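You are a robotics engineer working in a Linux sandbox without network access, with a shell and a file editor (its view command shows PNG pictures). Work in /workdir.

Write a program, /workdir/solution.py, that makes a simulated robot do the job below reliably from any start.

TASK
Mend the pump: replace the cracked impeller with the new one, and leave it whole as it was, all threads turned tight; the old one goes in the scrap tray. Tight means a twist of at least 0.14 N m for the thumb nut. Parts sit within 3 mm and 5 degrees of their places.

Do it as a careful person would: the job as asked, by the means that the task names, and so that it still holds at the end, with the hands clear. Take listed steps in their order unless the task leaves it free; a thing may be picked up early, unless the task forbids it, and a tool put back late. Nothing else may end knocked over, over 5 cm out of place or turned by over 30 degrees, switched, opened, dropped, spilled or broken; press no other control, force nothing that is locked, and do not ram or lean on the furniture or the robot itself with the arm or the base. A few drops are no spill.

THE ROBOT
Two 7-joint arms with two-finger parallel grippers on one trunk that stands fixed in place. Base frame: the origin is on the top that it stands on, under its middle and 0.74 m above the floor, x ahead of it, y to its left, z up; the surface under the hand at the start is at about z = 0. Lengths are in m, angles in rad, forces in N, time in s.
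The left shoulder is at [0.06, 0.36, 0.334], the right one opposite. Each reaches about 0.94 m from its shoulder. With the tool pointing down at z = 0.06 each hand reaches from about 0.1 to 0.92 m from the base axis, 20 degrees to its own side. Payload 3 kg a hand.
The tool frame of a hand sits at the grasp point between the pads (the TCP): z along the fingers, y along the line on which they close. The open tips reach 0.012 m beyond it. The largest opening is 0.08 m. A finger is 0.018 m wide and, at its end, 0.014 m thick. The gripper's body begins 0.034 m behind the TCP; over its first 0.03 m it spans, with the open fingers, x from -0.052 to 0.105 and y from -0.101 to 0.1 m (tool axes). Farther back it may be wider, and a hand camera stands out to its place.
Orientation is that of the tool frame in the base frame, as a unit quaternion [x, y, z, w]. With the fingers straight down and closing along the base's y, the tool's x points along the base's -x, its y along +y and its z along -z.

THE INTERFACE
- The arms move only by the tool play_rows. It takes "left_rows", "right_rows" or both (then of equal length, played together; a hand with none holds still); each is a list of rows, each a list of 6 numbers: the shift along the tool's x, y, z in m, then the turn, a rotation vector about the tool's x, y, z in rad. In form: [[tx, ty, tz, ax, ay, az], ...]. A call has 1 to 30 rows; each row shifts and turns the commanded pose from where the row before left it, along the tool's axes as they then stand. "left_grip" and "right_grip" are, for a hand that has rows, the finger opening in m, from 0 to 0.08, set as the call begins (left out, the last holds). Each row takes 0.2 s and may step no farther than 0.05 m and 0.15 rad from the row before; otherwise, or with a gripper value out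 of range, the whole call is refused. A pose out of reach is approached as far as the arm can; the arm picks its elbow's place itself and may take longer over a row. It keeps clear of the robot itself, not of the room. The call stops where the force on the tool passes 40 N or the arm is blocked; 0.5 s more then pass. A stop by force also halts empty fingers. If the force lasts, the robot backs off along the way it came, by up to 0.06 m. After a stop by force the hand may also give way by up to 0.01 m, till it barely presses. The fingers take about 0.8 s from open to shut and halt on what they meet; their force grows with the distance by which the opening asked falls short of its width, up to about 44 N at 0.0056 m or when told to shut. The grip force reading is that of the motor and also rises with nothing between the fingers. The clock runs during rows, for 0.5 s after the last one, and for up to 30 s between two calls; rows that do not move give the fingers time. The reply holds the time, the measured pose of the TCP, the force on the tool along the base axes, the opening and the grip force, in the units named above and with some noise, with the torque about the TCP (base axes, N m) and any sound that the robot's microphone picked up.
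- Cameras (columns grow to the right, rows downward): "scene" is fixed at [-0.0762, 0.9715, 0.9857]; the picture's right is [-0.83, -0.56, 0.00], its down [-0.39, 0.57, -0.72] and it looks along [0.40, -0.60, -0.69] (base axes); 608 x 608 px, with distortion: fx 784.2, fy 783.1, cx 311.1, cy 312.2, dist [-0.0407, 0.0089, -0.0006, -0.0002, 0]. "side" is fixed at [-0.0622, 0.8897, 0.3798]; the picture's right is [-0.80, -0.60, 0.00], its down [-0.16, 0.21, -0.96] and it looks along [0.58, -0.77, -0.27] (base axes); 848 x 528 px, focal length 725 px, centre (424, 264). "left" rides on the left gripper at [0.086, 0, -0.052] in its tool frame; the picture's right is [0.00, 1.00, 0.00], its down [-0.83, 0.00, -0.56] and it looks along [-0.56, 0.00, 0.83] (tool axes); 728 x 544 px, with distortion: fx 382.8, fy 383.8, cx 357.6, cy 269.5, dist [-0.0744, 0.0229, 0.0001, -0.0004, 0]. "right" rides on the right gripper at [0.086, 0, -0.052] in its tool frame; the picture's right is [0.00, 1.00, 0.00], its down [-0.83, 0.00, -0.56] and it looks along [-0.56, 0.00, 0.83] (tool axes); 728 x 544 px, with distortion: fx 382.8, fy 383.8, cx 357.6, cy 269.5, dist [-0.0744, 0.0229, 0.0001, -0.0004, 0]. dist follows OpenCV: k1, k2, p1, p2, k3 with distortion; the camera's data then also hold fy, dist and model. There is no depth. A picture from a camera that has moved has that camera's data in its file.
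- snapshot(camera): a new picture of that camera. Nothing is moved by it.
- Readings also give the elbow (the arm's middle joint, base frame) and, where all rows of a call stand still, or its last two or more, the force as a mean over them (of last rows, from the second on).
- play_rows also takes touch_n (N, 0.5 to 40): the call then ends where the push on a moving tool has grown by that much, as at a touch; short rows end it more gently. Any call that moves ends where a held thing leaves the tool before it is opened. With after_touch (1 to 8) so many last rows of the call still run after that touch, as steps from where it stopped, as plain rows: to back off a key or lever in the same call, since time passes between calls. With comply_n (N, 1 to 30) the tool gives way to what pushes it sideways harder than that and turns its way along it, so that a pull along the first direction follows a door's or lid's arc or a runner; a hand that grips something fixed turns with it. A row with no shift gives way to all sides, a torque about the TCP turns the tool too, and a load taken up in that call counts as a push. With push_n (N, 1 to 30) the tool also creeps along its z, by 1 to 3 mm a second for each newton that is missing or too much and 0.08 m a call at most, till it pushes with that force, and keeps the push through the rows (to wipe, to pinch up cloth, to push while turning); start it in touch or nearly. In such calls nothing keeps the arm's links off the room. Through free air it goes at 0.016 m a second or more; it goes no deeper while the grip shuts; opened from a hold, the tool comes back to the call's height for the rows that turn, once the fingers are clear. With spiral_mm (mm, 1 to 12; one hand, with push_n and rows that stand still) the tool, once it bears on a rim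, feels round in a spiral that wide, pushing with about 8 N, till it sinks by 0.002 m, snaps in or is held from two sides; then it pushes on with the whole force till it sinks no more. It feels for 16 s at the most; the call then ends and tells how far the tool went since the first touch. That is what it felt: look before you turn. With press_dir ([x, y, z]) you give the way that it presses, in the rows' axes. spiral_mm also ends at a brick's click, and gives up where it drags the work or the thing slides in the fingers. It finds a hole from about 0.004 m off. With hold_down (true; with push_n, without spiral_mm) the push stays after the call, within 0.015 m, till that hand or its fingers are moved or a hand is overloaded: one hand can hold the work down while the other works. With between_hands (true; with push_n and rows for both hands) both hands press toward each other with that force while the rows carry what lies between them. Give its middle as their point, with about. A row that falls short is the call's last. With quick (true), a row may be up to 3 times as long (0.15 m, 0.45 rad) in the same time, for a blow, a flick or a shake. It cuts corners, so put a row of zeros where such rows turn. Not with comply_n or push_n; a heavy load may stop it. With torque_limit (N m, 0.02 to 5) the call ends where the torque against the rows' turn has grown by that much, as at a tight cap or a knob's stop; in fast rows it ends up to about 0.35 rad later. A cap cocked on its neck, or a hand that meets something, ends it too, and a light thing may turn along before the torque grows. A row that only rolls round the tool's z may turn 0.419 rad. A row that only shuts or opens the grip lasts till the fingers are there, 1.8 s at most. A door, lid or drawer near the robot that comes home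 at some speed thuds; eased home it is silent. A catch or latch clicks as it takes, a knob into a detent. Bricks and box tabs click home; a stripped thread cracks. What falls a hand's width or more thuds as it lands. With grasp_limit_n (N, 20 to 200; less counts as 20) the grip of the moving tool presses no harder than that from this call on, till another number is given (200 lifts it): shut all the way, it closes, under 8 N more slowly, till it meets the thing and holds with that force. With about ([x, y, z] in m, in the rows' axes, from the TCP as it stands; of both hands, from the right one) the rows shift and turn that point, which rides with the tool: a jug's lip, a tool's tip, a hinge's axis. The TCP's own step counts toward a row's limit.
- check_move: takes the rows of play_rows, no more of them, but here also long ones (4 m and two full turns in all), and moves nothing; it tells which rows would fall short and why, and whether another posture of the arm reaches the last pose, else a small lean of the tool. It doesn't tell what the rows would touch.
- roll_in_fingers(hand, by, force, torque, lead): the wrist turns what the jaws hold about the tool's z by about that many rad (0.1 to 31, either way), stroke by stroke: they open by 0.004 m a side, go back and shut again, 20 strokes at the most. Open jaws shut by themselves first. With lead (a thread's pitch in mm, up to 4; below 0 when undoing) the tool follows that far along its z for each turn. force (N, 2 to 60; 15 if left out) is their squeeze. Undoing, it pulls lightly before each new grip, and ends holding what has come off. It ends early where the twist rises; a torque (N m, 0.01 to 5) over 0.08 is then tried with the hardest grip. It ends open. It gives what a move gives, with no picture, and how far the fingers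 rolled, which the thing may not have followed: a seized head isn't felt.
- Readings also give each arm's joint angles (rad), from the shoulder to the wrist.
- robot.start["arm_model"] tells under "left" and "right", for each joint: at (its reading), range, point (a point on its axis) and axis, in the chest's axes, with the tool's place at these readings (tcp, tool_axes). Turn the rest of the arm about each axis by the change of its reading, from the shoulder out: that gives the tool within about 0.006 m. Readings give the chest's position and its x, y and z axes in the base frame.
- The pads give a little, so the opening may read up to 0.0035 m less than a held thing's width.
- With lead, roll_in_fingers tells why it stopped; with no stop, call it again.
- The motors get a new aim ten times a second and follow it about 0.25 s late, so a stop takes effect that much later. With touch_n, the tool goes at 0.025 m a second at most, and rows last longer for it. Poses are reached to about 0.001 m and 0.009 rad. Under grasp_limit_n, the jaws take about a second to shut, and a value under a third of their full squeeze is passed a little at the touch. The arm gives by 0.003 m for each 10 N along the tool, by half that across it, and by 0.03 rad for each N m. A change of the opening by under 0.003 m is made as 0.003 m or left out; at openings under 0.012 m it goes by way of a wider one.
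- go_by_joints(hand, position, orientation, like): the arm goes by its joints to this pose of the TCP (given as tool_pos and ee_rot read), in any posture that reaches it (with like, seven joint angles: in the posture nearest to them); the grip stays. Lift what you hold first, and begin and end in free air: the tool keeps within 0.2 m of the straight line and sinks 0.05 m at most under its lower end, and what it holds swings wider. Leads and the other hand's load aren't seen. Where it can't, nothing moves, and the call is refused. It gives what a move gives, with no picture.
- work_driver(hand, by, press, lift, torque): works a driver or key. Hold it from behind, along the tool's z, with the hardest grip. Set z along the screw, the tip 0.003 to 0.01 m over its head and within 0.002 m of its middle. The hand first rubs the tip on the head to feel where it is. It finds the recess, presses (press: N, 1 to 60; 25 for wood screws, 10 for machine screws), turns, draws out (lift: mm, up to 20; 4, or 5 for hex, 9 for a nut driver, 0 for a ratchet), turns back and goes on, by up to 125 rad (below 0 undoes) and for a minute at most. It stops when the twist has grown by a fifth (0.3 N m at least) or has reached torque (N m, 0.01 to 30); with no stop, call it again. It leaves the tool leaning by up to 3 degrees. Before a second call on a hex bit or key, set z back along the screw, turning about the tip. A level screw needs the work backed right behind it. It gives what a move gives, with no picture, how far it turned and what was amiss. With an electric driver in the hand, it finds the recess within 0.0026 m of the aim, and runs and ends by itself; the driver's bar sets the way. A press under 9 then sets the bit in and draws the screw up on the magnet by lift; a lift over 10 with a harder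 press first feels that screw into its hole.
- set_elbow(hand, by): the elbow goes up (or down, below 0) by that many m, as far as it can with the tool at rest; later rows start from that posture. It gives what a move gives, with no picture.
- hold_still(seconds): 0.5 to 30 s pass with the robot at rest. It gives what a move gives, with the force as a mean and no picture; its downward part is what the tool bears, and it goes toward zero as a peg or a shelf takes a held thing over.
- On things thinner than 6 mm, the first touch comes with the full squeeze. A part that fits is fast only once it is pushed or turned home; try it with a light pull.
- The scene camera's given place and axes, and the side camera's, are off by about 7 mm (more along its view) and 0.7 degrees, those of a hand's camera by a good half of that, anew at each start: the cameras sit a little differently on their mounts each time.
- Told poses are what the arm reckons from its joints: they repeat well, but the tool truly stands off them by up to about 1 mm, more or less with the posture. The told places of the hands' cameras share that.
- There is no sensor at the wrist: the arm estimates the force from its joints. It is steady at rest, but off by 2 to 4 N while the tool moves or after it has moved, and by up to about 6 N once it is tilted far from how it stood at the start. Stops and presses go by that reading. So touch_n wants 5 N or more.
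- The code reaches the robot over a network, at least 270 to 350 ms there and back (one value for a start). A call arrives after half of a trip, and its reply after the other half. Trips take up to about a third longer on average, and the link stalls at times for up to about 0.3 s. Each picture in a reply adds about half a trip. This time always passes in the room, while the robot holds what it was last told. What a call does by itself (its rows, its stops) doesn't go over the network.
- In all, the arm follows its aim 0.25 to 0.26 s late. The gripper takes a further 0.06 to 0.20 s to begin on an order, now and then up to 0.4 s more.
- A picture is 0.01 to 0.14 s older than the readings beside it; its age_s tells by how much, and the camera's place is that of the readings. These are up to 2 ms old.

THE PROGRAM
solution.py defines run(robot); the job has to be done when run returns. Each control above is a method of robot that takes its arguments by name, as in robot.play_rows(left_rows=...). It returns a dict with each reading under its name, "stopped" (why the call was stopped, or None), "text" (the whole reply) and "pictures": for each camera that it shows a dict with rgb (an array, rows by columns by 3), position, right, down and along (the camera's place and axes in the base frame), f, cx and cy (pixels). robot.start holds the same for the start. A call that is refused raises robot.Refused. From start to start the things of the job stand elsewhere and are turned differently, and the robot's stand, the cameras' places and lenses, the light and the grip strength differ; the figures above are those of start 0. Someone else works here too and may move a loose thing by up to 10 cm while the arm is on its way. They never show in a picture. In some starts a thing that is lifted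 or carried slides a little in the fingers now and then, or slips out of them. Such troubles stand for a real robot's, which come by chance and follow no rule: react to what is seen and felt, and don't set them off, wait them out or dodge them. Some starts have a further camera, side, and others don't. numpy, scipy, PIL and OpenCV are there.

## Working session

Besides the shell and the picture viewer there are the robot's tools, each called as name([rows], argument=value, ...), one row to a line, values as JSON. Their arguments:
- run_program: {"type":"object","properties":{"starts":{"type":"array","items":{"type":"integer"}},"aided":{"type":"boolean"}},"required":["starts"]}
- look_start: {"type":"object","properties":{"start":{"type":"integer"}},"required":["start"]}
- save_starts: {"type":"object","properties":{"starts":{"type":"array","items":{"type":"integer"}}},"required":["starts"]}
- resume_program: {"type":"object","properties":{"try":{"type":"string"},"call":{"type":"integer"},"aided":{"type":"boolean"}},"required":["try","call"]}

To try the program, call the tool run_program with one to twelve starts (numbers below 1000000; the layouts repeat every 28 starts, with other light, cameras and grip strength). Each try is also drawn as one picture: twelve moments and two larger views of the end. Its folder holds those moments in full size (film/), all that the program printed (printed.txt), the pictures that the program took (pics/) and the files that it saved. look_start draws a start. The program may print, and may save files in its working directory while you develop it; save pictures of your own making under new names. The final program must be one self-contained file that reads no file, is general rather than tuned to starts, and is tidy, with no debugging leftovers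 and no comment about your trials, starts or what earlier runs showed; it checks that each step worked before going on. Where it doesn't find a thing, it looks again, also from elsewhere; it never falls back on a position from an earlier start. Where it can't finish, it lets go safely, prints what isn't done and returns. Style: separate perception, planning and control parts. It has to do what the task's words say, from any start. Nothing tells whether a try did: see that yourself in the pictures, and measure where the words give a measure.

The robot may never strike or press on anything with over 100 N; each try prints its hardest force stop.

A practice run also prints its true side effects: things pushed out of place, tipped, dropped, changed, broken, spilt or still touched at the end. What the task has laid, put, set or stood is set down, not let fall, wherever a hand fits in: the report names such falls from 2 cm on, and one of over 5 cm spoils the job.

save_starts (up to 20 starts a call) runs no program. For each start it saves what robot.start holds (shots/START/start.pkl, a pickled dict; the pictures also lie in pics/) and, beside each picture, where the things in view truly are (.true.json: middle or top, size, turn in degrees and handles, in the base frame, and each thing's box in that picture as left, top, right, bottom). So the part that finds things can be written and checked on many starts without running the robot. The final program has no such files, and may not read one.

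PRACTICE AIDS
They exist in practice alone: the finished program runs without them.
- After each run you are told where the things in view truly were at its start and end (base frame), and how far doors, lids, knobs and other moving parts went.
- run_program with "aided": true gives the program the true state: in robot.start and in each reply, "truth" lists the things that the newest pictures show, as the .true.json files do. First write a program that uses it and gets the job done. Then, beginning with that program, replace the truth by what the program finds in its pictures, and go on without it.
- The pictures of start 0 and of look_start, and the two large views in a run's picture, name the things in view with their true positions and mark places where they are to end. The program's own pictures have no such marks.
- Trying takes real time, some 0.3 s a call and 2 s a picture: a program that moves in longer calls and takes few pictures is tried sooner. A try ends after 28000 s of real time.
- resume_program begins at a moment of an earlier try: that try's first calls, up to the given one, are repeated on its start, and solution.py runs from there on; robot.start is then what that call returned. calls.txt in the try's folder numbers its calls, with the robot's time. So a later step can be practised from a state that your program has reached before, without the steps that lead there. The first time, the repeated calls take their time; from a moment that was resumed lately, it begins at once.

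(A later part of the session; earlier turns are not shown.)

```bash
cd /workdir; cat src/30_pump.py
```

```text
def search_rectangle(views, colour, size, height, near, within):
    """The rough place of a coloured rectangle on the table, or None."""
    best, yaws = Fit(upright(near), 0.0), np.radians(np.arange(0, 180, 5))
    for half, cell in ((within, 0.005), (0.012, 0.0015)):
        grid = Grid(best.frame.p, half + 0.14, cell)
        own, wood = grid.lay(views, (colour, "wood"), height)
        terms = [(own - wood, band(size, -0.018, -0.001)), (wood - own, band(size, 0.001, 0.016)),
                 (-wood, band(size, -1, 0))]
        best = grid.match(terms, 0.14, yaws, apart(grid.points, best.frame.p) < half)
        yaws = best.frame.yaw + np.radians(np.arange(-4, 4.1, 1))
    return best.frame if best.support > 0.9 else None


def search_tray(views, colour, near, within):
    return search_rectangle(views, colour, TRAY_SIZE, TRAY_RIM * 0.7, near, within)


def search_pump(views, near, within):
    """The rough place of the pump, or None. Its yellow coil tells which way round it stands."""
    plate = search_rectangle(views, "teal", PLATE_SIZE, PLATE_TOP / 2, near, within)
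    if plate is None:
        return None
    coil = lattice([-0.05, -0.04], np.linspace(-0.025, 0.025, 6), [0.02, 0.03, 0.04])
    return max((plate, upright(plate.p, plate.yaw + np.pi)),
               key=lambda pump: sum(view.at("yellow", pump.point(coil)).mean() for view in views))


def search_leaflet(views, pump):
    """The middle of the foot of the leaflet's face, which stands behind the pump with x away from it, or None."""
    grid = Grid(pump.p + [0.2, 0, 0], 0.55, 0.005)
    wood, pale = grid.lay(views, ("wood", "pale"), 0.0)
    half = LEAFLET_WIDTH / 2
    terms = [(pale - wood, strip(0.003, 0.03, 0, half)), (wood - pale, strip(-0.02, -0.002, 0, half)),
             (0.4 * (wood - pale), strip(-0.005, 0.015, half + 0.005, half + 0.03))]
    allowed = (grid.points[..., 0] > pump.p[0] + 0.06) & (apart(grid.points, pump.p) < 0.42)
    best = grid.match(terms, half + 0.04, np.radians(np.arange(-16, 17, 2)), allowed)
    return best.frame if best.support > 0.9 else None


def search_cloth(views, pump):
    """Points that cover the yellow cloth beside the work."""
    grid = Grid(pump.p, 0.8, 0.02)
    yellow, = grid.lay(views, ("yellow",), 0.03)
    thick = cv2.morphologyEx(np.uint8(yellow > 0.5), cv2.MORPH_OPEN, np.ones((3, 3), np.uint8)) > 0
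    return grid.points[thick & (apart(grid.points, pump.p) > 0.15)]


def bare_table(views, centre):
    """Points of a grid on the table, and how far the bare wood reaches around each."""
    grid = Grid(centre, 0.45, 0.005)
    wood = np.max([grid.lay([view], ("wood",), 0.0)[0] for view in views], 0)
    room = cv2.distanceTransform(cv2.medianBlur(np.uint8(wood > 0.5), 3), cv2.DIST_L2, 5) * grid.cell
    return grid.points[::2, ::2].reshape(-1, 3), room[::2, ::2].ravel()


def plate_edges(pump, view):
    """The jig plate's silhouette: its lower edge on the sides that face the camera, else its upper edge."""
    eye, edges = pump.local(view.camera.p), []
    for axis, sign in ((0, 1), (0, -1), (1, 1), (1, -1)):
        outward, along = np.eye(3)[axis] * sign, np.eye(3)[1 - axis]
        height = 0.0 if sign * eye[axis] > PLATE_SIZE[axis] / 2 else PLATE_TOP
        shares = np.linspace(-0.44, 0.44, 24)[:, None]
        points = outward * PLATE_SIZE[axis] / 2 + along * shares * PLATE_SIZE[1 - axis] + UP * height
        edges.append(Edge(points, along, outward, "greenish", -1, "wood"))
    return edges


def pump_outline(circles):
    return lambda pump, view: plate_edges(pump, view) + [round_edge(*each) for each in circles]


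INLET_CIRCLES = [(UP * (HOUSING_SEAT + HOUSING.height), HOUSING.marks[0][1], 1)]
NUT_CIRCLES = [(stud + UP * (NUT_SEAT + NUT.height), NUT.marks[0][1], 1) for stud in STUDS]
STANDING = np.array([0.01, 0.01, 1e-6, 1e-6, 1e-6, 0.1])


def calibrate(views, pump, doubt):
    """Fit the camera's mount and the closed pump's place, known to within doubt, to views from several sides."""
    def arrange(trial, view):
        view.camera = view.told.nudged(trial[6:], view.told)
        return pump.nudged(trial, pump)

    spread = np.r_[STANDING * doubt / 0.01, np.full(3, 0.004), np.full(3, 0.008)]
    values, _ = fit_values(views, plate_edges, arrange, np.zeros(12), spread, (24, 16, 8, 4))
    values, support = fit_values(views, pump_outline(INLET_CIRCLES + NUT_CIRCLES), arrange, values, spread,
                                 (8, 5, 3, 2, 2))
    return Fit(pump.nudged(values, pump), support), values[6:]


def refine_pump(view, pump, closed):
    """The pump's exact place from one near view, or None if it isn't where it was."""
    rough = fit_frame([view], plate_edges, pump, STANDING, (12, 6, 3)).frame
    fit = fit_frame([view], pump_outline(INLET_CIRCLES if closed else []), rough, STANDING, (3, 2, 2))
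    return fit.frame if fit.support > 0.35 else None


def part_outline(part):
    def outline(frame, view):
        eye = frame.local(view.camera.p)
        facing = [mark for mark in part.marks if eye[2] * (1 if mark[0].any() else -1) > 0.3 * np.linalg.norm(eye)]
        return [silhouette(part.pieces, frame, view)] + [round_edge(*mark) for mark in facing]
    return outline


def overlap(view, part, frame):
    """How well the part's silhouette fits a patch of its colour that stands out from its ground: 1 at best."""
    mask = view.draw(part.pieces, frame)
    left, top, width, height = cv2.boundingRect(mask)
    rim = 1 + int(0.004 * view.focal[0] / np.linalg.norm(frame.p - view.camera.p))
    window = np.s_[max(top - rim, 0):top + height + rim, max(left - rim, 0):left + width + rim]
    mask, tones, seen = mask[window], view.tones[window], view.cues["seen"][window] > 0
    inside, around = (mask > 0) & seen, (cv2.dilate(mask, np.ones((2 * rim + 1,) * 2, np.uint8)) > mask) & seen
    if inside.sum() < max(0.6 * mask.sum(), 50) or around.sum() < 50:
        return 0.0
    within, beside = (np.bincount(tones[region], minlength=TONES) / region.sum() for region in (inside, around))
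    own = view.cues[part.colour][window]
    share = own[inside].mean()
    if part is NUT:
        collar = (view.draw([COLLAR], frame) > view.draw([KNURL], frame) * (frame.local(view.camera.p)[2] > 0))[window]
        if collar[inside].mean() > 0.1:
            agreeing = np.where(collar, view.cues["brass"][window], own)
            share = min(agreeing[inside].mean(), agreeing[inside & collar].mean())
    distinct = (1 - np.minimum(within, beside).sum()) * min(share / 0.6, 1)
    return float(0.7 * distinct + 0.3 * (share - own[around].mean()))


def climb(score, frame, step, spin):
    """Slide and turn a frame on the level, in ever smaller steps, while that raises its score."""
    best = Fit(frame, score(frame))
    moves = [sign * np.eye(6)[axis] * size for axis, size in ((0, step), (1, step), (5, spin)) if size for sign in (1, -1)]
    for scale in (1, 0.5, 0.25, 0.125):
        for _ in range(8):
            tries = [best.frame.nudged(move * scale, upright(best.frame.p)) for move in moves]
            better = best_of(Fit(each, score(each)) for each in tries)
            if better.support <= best.support:
                break
            best = better
    return best


def search_spots(view, part, near, within, height):
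    """Spots of the part's size and colour, at that height, that differ from their ground on all sides; best first."""
    grid = Grid(near, within + 2.5 * part.radius, 0.002)
    own, brass, seen, *tone = (grid.score([(image, ring(0, part.radius / 2))], part.radius) for image in
                               grid.lay([view], (part.colour, "brass", "seen", "light", "redness", "blueness"), height))
    own, tone = own + brass * (part is NUT), np.stack(tone, -1) / (seen[..., None] + 1e-6) * [0.4, 1, 1]
    steps = np.int32(level(np.arange(8) * np.pi / 4)[:, :2] * (part.radius + 0.014) / grid.cell)
    contrasts = np.sort([np.linalg.norm(tone - np.roll(tone, step, (0, 1)), axis=-1) for step in steps], 0)
    merits = np.minimum(contrasts[1], 0.3) * own * (seen > 0.7) * (apart(grid.points, near) < within)
    while merits.max() > 0.02:
        spot = grid.points[np.unravel_index(merits.argmax(), merits.shape)]
        merits[apart(grid.points, spot) < part.radius * 1.2] = 0
        yield spot


def stances(part, tilt):
    """The frames, turned all ways, in which a part rests at this tilt with its middle over the origin."""
    tipped = Frame(np.zeros(3), rotation(level(np.pi / 4) * tilt))
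    lowest = tipped.point(np.vstack(part.pieces))[:, 2].min()
    tipped = tipped._replace(p=at_height(-tipped.point(UP * part.height / 2), -lowest))
    turns = 1 if np.sin(tilt) > 0.1 else part.turns
    yaws = np.arange(0, 2 * np.pi / turns, np.pi / 9) if turns else [0.0]
    return [upright(np.zeros(3), yaw).carry(tipped) for yaw in yaws]


def search_part(view, part, near, within, floor):
    """Fits of the likeliest places of a loose part, standing or tipped, best first. floor(point) is the height of what
    lies there."""
    fits, score = [], partial(overlap, view, part)
    spots = search_spots(view, part, near, within, floor(near) + part.height / 2)
    for spot in [near, *islice(spots, int(0.24 / part.radius))]:
        for tilt in (0, *part.tilts):
            frames = [upright(at_height(spot, floor(spot))).carry(frame) for frame in stances(part, tilt)]
            frames = sorted(frames, key=score)[-4:] if tilt else frames
            fits.append(best_of(climb(score, frame, max(part.radius / 10, 0.003), 0.12 * (len(frames) > 1)) for frame in frames))
    return sorted(fits, key=lambda fit: -fit.support)


def settle(view, part, rough, leaning):
    """Fit a loose part's outline, as it rests on the level or, if leaning, on some edge."""
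    spread = np.array([0.006, 0.006, 0.004, 0.1, 0.1, 0.1]) if leaning else STANDING * [0.3, 0.3, 1, 1, 1, 1]
    frame, support = fit_frame([view], part_outline(part), rough, spread, (12, 8, 5, 3, 2, 2) if leaning else (5, 3, 2, 2))
    return Fit(frame, support + overlap(view, part, frame) - 0.15 * leaning)


def find_part(view, part, near, within, floor):
    """The exact frame of a loose part within that distance, or None. The nearest good match counts."""
    fits = [settle(view, part, rough.frame, leaning)
            for rough in search_part(view, part, near, within, floor)[:12] for leaning in (False, True)]
    good = [fit for fit in fits if fit.support > max(1.3, best_of(fits).support - 0.15)]
    nearest = min((fit.frame for fit in good), key=lambda frame: apart(frame.p, near), default=None)
    return nearest and best_of(fit for fit in good if apart(fit.frame.p, nearest.p) < 2 * part.radius).frame


def shows_part(view, part, frame):
    """Whether the part stands at that frame. An impeller may be turned any way."""
    yaws = np.arange(9) * np.pi / 18 if part.turns > 1 else [frame.yaw]
    rough = max((upright(frame.p, yaw) for yaw in yaws), key=partial(overlap, view, part))
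    spread = np.array([0.001, 0.001, 0.001, 0.01, 0.01, 0.05 if part.turns else 1e-6])
    frame, support = fit_frame([view], part_outline(part), rough, spread, (6, 4, 2, 2))
    return support + overlap(view, part, frame) > 1.15


def refine_held(view, part, hold):
    """The frame, as seen from the tool, of a part that was gripped at hold and may have slid or swung since.
    Where the view doesn't show it well, the hold is taken to be the same."""
    def refit(frame):
        return fit_frame([view], part_outline(part), frame, spread, (4, 3, 2, 2), view.tool)

    spread = np.array([0.0002, 0.0001, 0.002, 0.002, 0.005, 0.02])
    gripped = view.tool.carry(hold)
    fits = [refit(gripped._replace(p=gripped.p - UP * slide)) for slide in np.arange(-0.002, 0.0125, 0.001)]
    best = refit(best_of(fits).frame)
    return view.tool.relative(best.frame) if best.support > 0.4 else hold


def shows_ground(view, colour, centre, radius):
    """Whether what can be seen of that level disc has this colour."""
    disc = np.vstack([cylinder(share * radius, 0, 0, centre) for share in (0.3, 0.65, 1.0)])
    seen = view.at("seen", disc)
    return (view.at(colour, disc) * seen).sum() >= 0.7 * seen.sum()
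```

```bash
cd /workdir; cat src/40_plan.py
```

```text
# ======================================================================================================================
# Planning
# ======================================================================================================================

HAND = np.vstack([*(lattice([x], np.linspace(-0.101, 0.101, 9), [z, -0.08]) for x, z in
                    ((-0.052, -0.045), (-0.035, -0.034), (-0.01, -0.034), (0.015, -0.034), (0.035, -0.034))),
                  *(lattice([x], [-0.025, 0, 0.025], [z, -0.075]) for x, z in
                    ((0.06, -0.034), (0.085, -0.04), (0.105, -0.054))),
                  cylinder(0.055, -0.12, -0.18, count=12), cylinder(0.055, -0.24, -0.29, count=12)])
CAMERA, SIGHT = np.array([0.086, 0.0, -0.052]), np.array([-np.sin(0.45), 0.0, np.cos(0.45)])
ARM_CLEARANCE = 0.075       # kept by the hand from the middle of the other arm's links
WRIST_CLEARANCE = 0.193     # kept by the wrist from the other arm's shoulder joint
RIGHT_WALL = -0.50          # the top of an upper arm that leans back meets the wall just beyond this y
ROBOT_COLUMNS = [(0, 0, 0.065, 0.115), (-0.02, 0, 0.035, 1.0),
                 *((0.06, y, *size) for y in (-0.36, 0.36) for size in ((0.09, 0.07), (0.072, 0.3)))]
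SWEEP = 0.85        # a hand on a nut can turn so far both ways before a finger meets the inlet
LEANS = (0.0, 0.15, 0.25, 0.35, 0.45, -0.25, -0.45, 0.7, -0.55, 0.85)       # at which the hand clears the table
TIPPED = 0.7        # a part that is tilted further lies on its side or head


class Pose(namedtuple("Pose", "p yaw lean")):
    """A pose of the tool: fingers down, turned by yaw, their tips leaning toward the camera's side by lean."""

    @property
    def frame(self):
        return Frame(self.p, rotation(UP * self.yaw) @ np.diag([-1.0, 1.0, -1.0]) @ rotation([0, self.lean, 0]))

    def at(self, z):
        return self._replace(p=at_height(self.p, z))

    def moved(self, shift):
        return self._replace(p=self.p + shift)

    def turned(self, angle):
        return self._replace(yaw=self.yaw + angle)

    def passes(self, other):
        """Whether a tool that comes straight down to this pose comes near the other one."""
        return (apart(self.p, other.p) < 0.04 and -0.07 < other.p[2] - self.p[2] < 0.15
                and abs(wrap(self.yaw - other.yaw, np.pi)) < 0.5 and abs(self.lean - other.lean) < 0.3)

    def following(self, before, after):
        """The pose moved along with a thing that stood at before and stands at after."""
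        return Pose(after.point(before.local(self.p)), self.yaw + wrap(after.yaw - before.yaw), self.lean)


def gripping(part, frame, yaw, lean):
    """The pose in which the pads meet a part: by its head if it stands, by its middle if it lies tipped."""
    if frame.tilt < TIPPED:
        head = frame.point(UP * part.grip)
        return Pose(head + UP * 0.004 * abs(np.sin(lean)) + level(yaw) * 0.009 * np.sin(lean), yaw, lean)
    pose = Pose(frame.point(UP * part.height / 2) + UP * 0.0025, yaw, lean)
    return pose.moved(pose.frame.axes @ [0.005 * lean, 0, -0.006])


def righting(hold):
    """The lean that sets a part upright which is held so, as seen from the tool."""
    return np.arctan2(hold.axes[0, 2], -hold.axes[2, 2])


def shortfall(hold):
    """How far from upright a part that is held so stays at the utmost lean."""
    return max(righting(hold) - max(LEANS), min(LEANS) - righting(hold), 0.0)


def placing(hold, foot, yaw):
    """The pose in which a part that is held so has its foot on that point, as nearly upright as may be."""
    pose = Pose(foot, yaw, np.clip(righting(hold), min(LEANS), max(LEANS)))
    return pose.moved(-pose.frame.axes @ hold.p)


class ArmModel:
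    """The kinematics of one arm, with its elbow kept upright."""

    def __init__(self, start, hand):
        model, chest = start["arm_model"][hand], np.array(start["chest position"])
        self.reading, self.limits = np.array(model["at"]), np.array(model["range"])
        self.points, self.axes = np.array(model["point"]) + chest, np.array(model["axis"])
        self.axes /= np.linalg.norm(self.axes, axis=1, keepdims=True)
        self.tool = Frame(np.array(model["tcp"]) + chest, np.array(model["tool_axes"]).T)
        self.shoulder, self.sense = self.points[0], np.sign(self.axes[0, 2])
        ahead, outward, z = (0.16, 0.33, 0.42) if hand == "left" else (0.39, 0.01, 0.66)
        self.rest = Pose(at_height(self.shoulder + [ahead, outward, 0], z), np.arctan2(outward, ahead), 0.0)

    def heading(self, point):
        return np.arctan2(point[1] - self.shoulder[1], point[0] - self.shoulder[0])

    def yaws(self, point, yaw, period):
        """The yaws a whole number of periods from this one that the wrist's range covers there."""
        low, high = np.sort(self.heading(point) - self.sense * self.limits[6])
        return np.arange(low + (yaw - low) % period, high, period)

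    def forward(self, joints):
        """The tool's frame, and a point on each joint's axis with that axis."""
        moved, points, axes = upright(np.zeros(3)), [], []
        for point, axis, angle in zip(self.points, self.axes, joints - self.reading):
            points.append(moved.point(point))
            axes.append(moved.axes @ axis)
            turn = rotation(axis * angle)
            moved = moved.carry(Frame(point - turn @ point, turn))
        return moved.carry(self.tool), np.array(points), np.array(axes)

    def solve(self, pose):
        """The joint angles for a pose, whatever their limits, or None."""
        heading, goal, free = self.heading(pose.p), pose.frame, [0, 1, 3, 4, 5, 6]
        joints = np.array([self.sense * heading, 0.2, 0, 2.3, 0, 0.7, self.sense * (heading - pose.yaw)])
        for _ in range(20):
            tool, points, axes = self.forward(joints)
            error = np.r_[goal.p - tool.p, 0.3 * rotation_vector(goal.axes @ tool.axes.T)]
            if np.linalg.norm(error) < 3e-4:
                return joints
            slopes = np.vstack([np.cross(axes, tool.p - points).T, 0.3 * axes.T])[:, free]
            change = np.linalg.solve(slopes.T @ slopes + 1e-4 * np.eye(6), slopes.T @ error)
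            joints[free] += change * min(1, 0.5 / np.abs(change).max())
        return None

    def admits(self, joints):
        """Whether this posture is off the joints' limits and unstretched."""
        margin = np.array([0.1, 0.1, 0.1, 0.025, 0.1, 0.1, 0.1])
        return joints[3] > 0.8 and (np.abs(joints - self.limits.mean(1)) < np.ptp(self.limits, axis=1) / 2 - margin).all()

    def skeleton(self, pose):
        """Rows of points along the shoulder joint, the arm's links, its hand and its camera in this pose."""
        tool, points, axes = self.forward(self.solve(pose))
        bones = [(self.shoulder - 0.06 * axes[1], self.shoulder + 0.06 * axes[1]), (self.shoulder, points[3]),
                 (points[3], points[5]), (points[5], tool.p), tool.point([[0, -0.07, -0.06], [0, 0.07, -0.06]]),
                 tool.point([[0, 0, -0.06], CAMERA])]
        return np.array([np.linspace(a, b, 8) for a, b in bones])


class Item:
    """One of the pump's parts: where it belongs on the pump, and where it is."""

    def __init__(self, part, seat, fitted=True):
        self.part, self.seat, self.fitted = part, upright(seat), fitted
        self.place = None           # its frame while it lies loose
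        self.doubtful = True        # whether it has to be looked for before it is taken
        self.parking = None         # the spot on the table that is kept for it
        self.slack = 0              # of a nut on its stud: how many strokes it stands off its seat

    @property
    def tipped(self):
        return self.place is not None and self.place.tilt > TIPPED

    @property
    def opening(self):
        return 2 * self.part.radius + 0.01 if self.tipped else self.part.opening


class Scene:
    """What stands on the table, as last seen."""

    def __init__(self):
        self.pump = self.leaflet = self.table = None
        self.trays, self.cloth = {}, np.zeros((0, 3))
        self.nuts = [Item(NUT, stud + UP * NUT_SEAT) for stud in STUDS]
        self.housing = Item(HOUSING, UP * HOUSING_SEAT)
        self.old, self.new = Item(OLD_IMPELLER, UP * IMPELLER_SEAT), Item(NEW_IMPELLER, UP * IMPELLER_SEAT, False)
        self.items = [self.housing, *self.nuts, self.old, self.new]

    def floor(self, point):
        """The height of what a part would stand on there."""
        grounds = [(self.pump, PLATE_SIZE, PLATE_TOP), *((tray, TRAY_SIZE, TRAY_FLOOR) for tray in self.trays.values())]
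        return next((z for frame, size, z in grounds if (np.abs(frame.local(point)[:2]) < size / 2).all()), 0.0)

    def bodies(self, but):
        """What could be mistaken for this item in a picture, as pieces and their frame."""
        face = lattice([0], [-LEAFLET_WIDTH / 2, LEAFLET_WIDTH / 2], [0.01, LEAFLET_HEIGHT])
        face[:, 0] = face[:, 2] / np.tan(LEAFLET_SLOPE)
        others = [(item.part.pieces, self.pump.carry(item.seat) if item.fitted else item.place)
                  for item in self.items if item is not but and (item.fitted or item.place)]
        pump = [cylinder(0.055, 0.04, STUD_TOP), cylinder(0.04, 0.02, 0.05, np.array([-0.03, 0, 0]))]
        return [(pump, self.pump), ([face], self.leaflet), *others]

    def columns(self, but):
        """Upright cylinders (x, y, radius, height) that cover the robot's feet and the things, but for one item."""
        rows = list(ROBOT_COLUMNS)
        if self.leaflet is None:
            return np.array(rows + [(0, 0, 2.0, LEAFLET_HEIGHT)])
        pump = [((0, 0), 0.056, 0.098 if self.housing.fitted else STUD_TOP), ((-0.045, 0), 0.035, 0.05)]
        if self.housing.fitted:
            pump += [((0, 0), 0.017, 0.108), ((0.055, 0.018), 0.017, 0.081)]
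        rows += [(*self.pump.point([*centre, 0])[:2], radius, height) for centre, radius, height in pump]
        span = np.linspace(-0.5, 0.5, 21)
        rim = np.vstack([lattice(span, [-0.5, 0.5], [0]), lattice([-0.5, 0.5], span, [0])]) * [*TRAY_SIZE, 0]
        rows += [(x, y, 0.005, TRAY_RIM) for tray in self.trays.values() for x, y, _ in tray.point(rim)]
        rows += [(x, y, 0.03, 0.13) for x, y, _ in self.cloth]
        rows += [(*item.place.p[:2], item.part.radius, item.place.p[2] + item.part.height)
                 for item in self.items if item.place is not None and item is not but]
        return np.array(rows)

    def gap(self, points, but=None):
        """How far these points stay from the things on the table and from the wall behind the leaflet."""
        columns = self.columns(but)
        gap = np.maximum(apart(points[:, None], columns) - columns[:, 2], points[:, 2:] - columns[:, 3]).min()
        if self.leaflet is None:
            return gap
        low = points[points[:, 2] < PLATE_TOP + 0.002]
        gap = (np.abs(self.pump.local(low)[:, :2]) - PLATE_SIZE / 2).max(1).min(initial=gap)
        x, y, z = self.leaflet.local(points).T
        face = z * np.cos(LEAFLET_SLOPE) - x * np.sin(LEAFLET_SLOPE)
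        to_wall = self.leaflet.p[0] + LEAFLET_DEPTH + 0.02 - points[:, 0].max()
        return min(gap, to_wall, np.max([face, np.abs(y) - LEAFLET_WIDTH / 2, z - LEAFLET_HEIGHT], 0).min())


class Planner:
    """Chooses poses and routes for one arm while the other one rests."""

    def __init__(self, model, other, scene):
        self.model, self.scene, self.other = model, scene, other.skeleton(other.rest)
        self.shunned = []           # poses that the arm has failed to get to

    def arm_gap(self, joints):
        """How far the upper arm stays from the wall, and the wrist from the other shoulder."""
        points = self.model.forward(joints)[1]
        return min(points[2, 1] - RIGHT_WALL, np.linalg.norm(points[5] - self.other[0], axis=1).min() - WRIST_CLEARANCE)

    def allows(self, pose):
        """Whether the arm can come straight down to this pose."""
        postures = (self.model.solve(pose.at(z)) for z in sorted({max(pose.p[2], z) for z in (0, 0.13, 0.22)}))
        return (not any(pose.passes(other) for other in self.shunned)
                and all(each is not None and self.model.admits(each) and self.arm_gap(each) > 0.012 for each in postures))

    def to_arm(self, points):
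        return np.linalg.norm(points[:, None] - self.other.reshape(-1, 3), axis=2).min() - ARM_CLEARANCE

    def gap(self, points, but=None):
        return min(self.scene.gap(points, but), self.to_arm(points))

    def room(self, pose, item):
        """The tool's clearance as it holds the item there. Within the pump only the hand counts, not the fingers."""
        within = apart(pose.p, self.scene.pump.p) < 0.056 and pose.p[2] > SHAFT_TOP
        points = HAND if within else np.vstack([HAND, *fingers(item.opening)])
        points = pose.frame.point(points)
        return self.gap(np.vstack([points, points + UP * max(0.16 - pose.p[2], 0)]), item)

    def usable(self, poses, item, margin=0.002, sweep=(0.0,)):
        """Those poses that are clear and within reach, also turned by the angles of sweep; the roomiest come first."""
        rooms = [min(self.room(pose.turned(angle), item) for angle in sweep) for pose in poses]
        merits = [min(room, 0.03) - 0.004 * abs(pose.yaw - self.model.heading(pose.p)) for pose, room in zip(poses, rooms)]
        return (poses[i] for i in np.argsort(merits)[::-1]
                if rooms[i] > margin and all(self.allows(poses[i].turned(angle)) for angle in sweep))

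    def any_yaw(self, point):
        return self.model.yaws(point, self.model.heading(point), np.pi / 8)

    def grips(self, item, frame, lean, margin=0.002):
        """Poses that take an item. One that lies on its side is taken across its axis."""
        across = self.model.yaws(frame.p, np.arctan2(frame.axes[1, 2], frame.axes[0, 2]), np.pi)
        yaws = across if np.sin(frame.tilt) > np.sin(TIPPED) - 0.1 else self.any_yaw(frame.p)
        return self.usable([gripping(item.part, frame, yaw, lean) for yaw in yaws], item, margin)

    def setting(self, item, hold, foot, margin=0.002):
        """A pose in which the held item, or else the fingers, just meet the ground at that point, or None."""
        corners = np.vstack([*map(hold.point, item.part.pieces), *fingers(item.part.width)])
        lift = -placing(hold, UP * 0, 0.0).frame.point(corners)[:, 2].min()
        return next(self.usable([placing(hold, foot + UP * lift, yaw) for yaw in self.any_yaw(foot)], item, margin), None)

    def turning(self, nut):
        """The middle of a stroke on this nut's stud, with the fingers on either side of the inlet's direction, or None."""
        seat = self.scene.pump.carry(nut.seat)
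        yaws = self.model.yaws(seat.p, self.scene.pump.yaw + np.arctan2(nut.seat.p[1], nut.seat.p[0]), np.pi)
        poses = [gripping(NUT, seat, yaw, 0.0) for yaw in yaws]
        return next(self.usable(poses, nut, sweep=np.linspace(-SWEEP, SWEEP, 5)), None)

    def fitting(self, item, hold):
        """A pose in which the held item sits in its place on the pump, or None."""
        seat = self.scene.pump.carry(item.seat)
        if np.pi - hold.tilt > (0.2 if item.part is NEW_IMPELLER else 0.03):
            return None
        if item.part is NUT:
            return self.turning(item)
        if item.part is HOUSING:
            yaws = self.model.yaws(seat.p, seat.yaw - placing(hold, UP, 0.0).frame.carry(hold).yaw, 2 * np.pi)
            return next(self.usable([placing(hold, seat.p, yaw) for yaw in yaws], item), None)
        return self.setting(item, hold, seat.p)

    def parking(self, item, hold=None):
        """A bare spot near the pump where the item, if it is held so, can be stood and taken from above, or None."""
        scene, radius = self.scene, item.part.radius
        points, bare = scene.table
        free = (bare > max(radius + 0.006, 0.035)) & (points[:, 0] > 0.1) & (apart(points, scene.pump.p) < 0.4)
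        for other in scene.items:
            for spot in (other.parking, other.place and other.place.p):
                if other is not item and spot is not None:
                    free &= apart(points, spot) > radius + other.part.radius + 0.03
        crowding = sum(np.maximum(0.11 + radius - apart(points, tray.p), 0) for tray in scene.trays.values())
        for index in np.flatnonzero(free)[np.argsort((apart(points, scene.pump.p) + 3 * crowding)[free])]:
            spot, heading = points[index], self.model.heading(points[index])
            above = gripping(item.part, upright(spot), heading, 0.0)
            if (all(self.allows(above.moved(shift * level(heading))) for shift in (-0.01, 0.01))
                    and next(self.grips(item, upright(spot), 0.0, 0.02), None)
                    and (hold is None or self.setting(item, hold, spot))):
                return spot
        return None

    def viewpoint(self, target, distance, turn=0.0, leans=(0.45, 0.25, 0.0)):
        """A pose from which the camera sees the target from about that distance, or None."""
        heading = self.model.heading(target)
        for farther in (0.0, 0.04, 0.08):
            for shift in (0.0, 0.03, -0.03, 0.06):
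                for lean in leans:
                    pose = Pose(target + shift * level(heading), heading + turn * self.model.sense, lean)
                    pose = pose.moved(-pose.frame.axes @ (CAMERA + SIGHT * (distance + farther + 0.17 * abs(lean))))
                    if self.gap(pose.frame.point(np.vstack([HAND, *fingers(0.08)]))) > 0.015 and self.allows(pose):
                        return pose
        return None

    def swing_gap(self, start, goal, swept):
        """The least clearance of these tool points, and of the arm, as the joints swing from start to goal."""
        ends = [self.model.solve(pose) for pose in (start, goal)]
        if any(joints is None for joints in ends):
            return -np.inf
        line, gaps = np.linspace(start.p, goal.p, 25), []
        for joints in np.linspace(*ends, 25):
            tool = self.model.forward(joints)[0]
            body = tool.point(swept)
            gaps += [self.gap(body), body[:, 2].min(), self.arm_gap(joints),
                     0.18 - np.linalg.norm(line - tool.p, axis=1).min(), tool.p[2] - line[:, 2].min() + 0.045]
        return min(gaps)

    def swing(self, start, goal, swept):
        """Start and goal, both raised as little as lets the joints swing clear from one to the other, or None."""
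        best, widest, lowest = None, 0.0, min(start.p[2], goal.p[2])
        for height in np.arange(lowest, max(lowest + 0.01, 0.44), 0.015):
            ends = [pose.at(max(pose.p[2], height)) for pose in (start, goal)]
            if min(self.to_arm(end.frame.point(swept)) for end in ends) < -0.005:
                break
            gap = self.swing_gap(*ends, swept)
            if gap > widest + 0.002:
                best, widest = ends, gap
            if widest > 0.015:
                break
        return best

    def route(self, start, goal, swept, splits=2):
        """The swings that lead from start to above goal, or None. Where one won't do, the way is halved."""
        swing = self.swing(start, goal, swept)
        if swing or not splits:
            return swing and [swing]
        halfway = Pose(*((a + b) / 2 for a, b in zip(start, goal)))
        outward, z = level(self.model.heading(halfway.p)), max(halfway.p[2], 0.2)
        for reach in np.arange(np.clip(apart(halfway.p, self.model.shoulder), 0.42, 0.6), 0.33, -0.04):
            via = halfway._replace(p=at_height(self.model.shoulder + reach * outward, z))
            if self.gap(via.at(0.4).frame.point(swept)) > 0.02:
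                break
        first = self.route(start, via, swept, splits - 1)
        second = first and self.route(first[-1][1], goal, swept, splits - 1)
        return second and first + second


def choose_grip(planners, item, frame, suits):
    """The planner and the pose that take the item with the least lean so that suits(planner, hold) is met; failing that,
    those that let it be set down most nearly upright."""
    planners = sorted(planners, key=lambda planner: abs(apart(planner.model.shoulder, frame.p) - 0.45))
    makeshifts = []
    for lean in LEANS:
        for planner in planners:
            for pose in islice(planner.grips(item, frame, lean), None if item.part is HOUSING or item.tipped else 1):
                if suits(planner, pose.frame.relative(frame)):
                    return planner, pose
                makeshifts.append((planner, pose))
    return min(makeshifts, key=lambda grip: round(shortfall(grip[1].frame.relative(frame)), 1), default=None)
```

```bash
cd /workdir; cat src/50_arm.py
```

```text
# ======================================================================================================================
# Control
# ======================================================================================================================

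class Setback(Exception):
    """Something didn't work out that may on another try."""


def needed(value, lack):
    if value is None:
        raise Setback(lack)
    return value


class Arm:
    """Moves one arm and reads its senses."""

    def __init__(self, robot, hand, planner):
        self.robot, self.hand, self.planner = robot, hand, planner
        self.mount, self.gains = np.zeros(6), None          # of its camera
        self.item = self.hold = None                        # what it carries, and that thing's frame seen from the tool
        self.report = ""                                    # the text of the last reply
        self.read(robot.start)
        self.adopt_pose()

    def read(self, reply):
        self.tool = Frame(np.array(reply[self.hand + "_tool_pos"], float),
                          Rotation.from_quat(reply[self.hand + "_ee_rot"]).as_matrix())
        self.joints, self.opening = reply[self.hand + "_joint angles"], reply[self.hand + "_opening"]

    def adopt_pose(self):
        """Take the measured pose for the commanded one, as the robot does after a stop."""
        model, axes = self.planner.model, self.tool.axes
        yaw = model.heading(self.tool.p) - model.sense * self.joints[6]
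        yaw += wrap(np.arctan2(-axes[0, 1], axes[1, 1]) - yaw)
        self.command, self.aim = self.tool, Pose(self.tool.p, yaw, np.arctan2(axes[2, 0], -axes[2, 2]))

    def shun(self, pose, reason, turns=(0,)):
        """Have the planner avoid this pose, turned by these angles, for now. Returns the setback to raise."""
        self.planner.shunned += [pose.turned(angle) for angle in turns]
        return Setback(reason)

    def order(self, control, goal, **arguments):
        """Give one order that ends at goal. Returns whether it ended early, at the touch or twist that it waited for."""
        try:
            reply = control(**arguments)
        except self.robot.Refused as refusal:
            raise self.shun(goal, f"a move was refused: {refusal}", np.arange(4) * np.pi / 4) from None
        self.read(reply)
        self.report, feeling = reply["text"], "spiral_mm" in arguments
        stop = reply["stopped"] or ("out of reach" if "out of reach" in self.report else "")
        if feeling or stop and "row's line" not in self.report:
            self.adopt_pose()
        else:
            self.aim = goal.at(self.tool.p[2]) if stop else goal
            self.command = self.aim.frame
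        if self.item and self.opening < self.item.part.width / 2:
            self.item.place = upright(at_height(self.tool.carry(self.hold).p, 0))
            lost, self.item = self.item, None
            raise Setback(f"the {lost.part.name} slipped out of the fingers")
        if stop and "asked" not in stop and not feeling:
            raise self.shun(goal, stop) if "blocked" in stop or "reach" in stop else Setback(stop)
        return bool(stop)

    def play(self, poses, grip=None, **options):
        """Pass through these poses, a row for each."""
        frames = [self.command] + [pose.frame for pose in poses]
        steps = [a.relative(b) for a, b in zip(frames, frames[1:])]
        options[self.hand + "_rows"] = [np.r_[step.p, rotation_vector(step.axes)].round(7).tolist() for step in steps]
        if grip is not None:
            options[self.hand + "_grip"] = grip
        return self.order(self.robot.play_rows, poses[-1], **options)

    def slide(self, *goals, step=0.02, **options):
        """Go in straight lines through poses near by."""
        poses = []
        for a, b in zip((self.aim, *goals), goals):
            count = int(np.clip(np.linalg.norm(b.p - a.p) / step + 1, np.hypot(b.yaw - a.yaw, b.lean - a.lean) / 0.1 + 1, 28))
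            poses += [Pose(*(x + (y - x) * (i + 1) / count for x, y in zip(a, b))) for i in range(count)]
        return self.play(poses, **options)

    def rise(self, by, step=0.01):
        self.slide(self.aim.moved(UP * by), step=step)

    def lower(self, z, force=6.0, step=0.003):
        """Go straight down to that height or till something pushes back. Returns whether it did."""
        return self.slide(self.aim.at(z), step=step, touch_n=force)

    def come_down(self, z):
        """Go straight down to that height, where nothing should be in the way."""
        if self.lower(z, 8.0, 0.01) and self.tool.p[2] > z + 0.002:
            self.rise(0.004)
            if self.lower(z, 8.0, 0.01) and self.tool.p[2] > z + 0.002:
                raise self.shun(self.aim, "something is in the hand's way")

    def grip(self, opening):
        self.play([self.aim], opening)

    def stroke(self, goal, grip, step=0.4, **options):
        """Set the fingers at the goal's place, then roll to its yaw. Returns whether the twist asked for ended it."""
        start, count = goal._replace(yaw=self.aim.yaw), int(abs(goal.yaw - self.aim.yaw) / step) + 1
        yaws = np.linspace(start.yaw, goal.yaw, count + 1)
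        return self.play([start] + [goal._replace(yaw=yaw) for yaw in yaws], grip, **options)

    def travel(self, goal):
        """Go to any pose: up as far as needed, across by the joints, and down."""
        load = [self.hold.point(piece) for piece in self.item.part.pieces] if self.item else []
        route = self.planner.route(self.aim, goal, np.vstack([HAND, *fingers(self.opening), *load]))
        if route is None:
            raise self.shun(goal, "there is no free way for the hand")
        for start, end in route:
            if self.aim.p[2] < start.p[2] - 0.001:
                self.slide(start)
            self.order(self.robot.go_by_joints, end, hand=self.hand, position=end.p.tolist(),
                       orientation=Rotation.from_matrix(end.frame.axes).as_quat().tolist(),
                       like=self.planner.model.solve(end).tolist())
        if goal.p[2] < self.aim.p[2] - 0.001:
            self.come_down(goal.p[2])

    def look(self):
        picture = self.robot.snapshot(camera=self.hand)["pictures"][self.hand]
        if self.gains is None:
            self.gains = colour_gains(picture)
        return View(picture, self.tool, self.opening, self.mount, self.gains)

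    def clasp(self, item):
        """Shut the fingers, and check that they have met the item."""
        self.grip(0.0)
        if not item.part.width - 0.003 < self.opening < (item.opening if item.tipped else item.part.width + 0.003):
            raise Setback(f"the fingers didn't meet the {item.part.name}")

    def take(self, item, frame):
        """Count the item, which stood at frame when the fingers shut, as carried from now on."""
        self.item, self.hold = item, self.tool.relative(frame)
        item.fitted, item.place, item.doubtful = False, None, True

    def let_go(self, part):
        """Open the fingers and draw the hand off the part."""
        self.grip(max(part.opening, self.opening + 0.01))
        self.rise(0.035)

    def release(self):
        """Leave the carried item where it is."""
        item, self.item = self.item, None
        item.place = self.tool.carry(self.hold)
        self.let_go(item.part)

    def bear_on(self, rim, depth):
        """Lower the carried part past the pose in which it would stand on a rim, till it bears on something.
        Returns whether it has sunk in by depth."""
        self.slide(rim.at(self.aim.p[2]))
        if self.lower(rim.p[2] + 0.003):
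            raise Setback(f"the {self.item.part.name} has shifted in the fingers")
        self.lower(rim.p[2] - depth - 0.003, step=0.002)
        return self.tool.p[2] < rim.p[2] - depth

    def feel_round(self):
        """Press the carried part on the rim that bears it, and feel round for the way in."""
        start = self.tool.p
        self.play([self.aim] * 2, push_n=8, spiral_mm=3, press_dir=(-UP @ self.command.axes).tolist())
        if apart(self.tool.p, start) > 0.005:
            raise Setback(f"the {self.item.part.name} has slid off its place")

    def holds_fast(self):
        """Whether the gripped thing withstands a light pull. If it does, the hand gives way again."""
        start, before = self.aim, self.tool.p[2]
        self.rise(0.004, step=0.002)
        if self.tool.p[2] - before > 0.002:
            return False
        self.slide(start, step=0.002)
        return True
```

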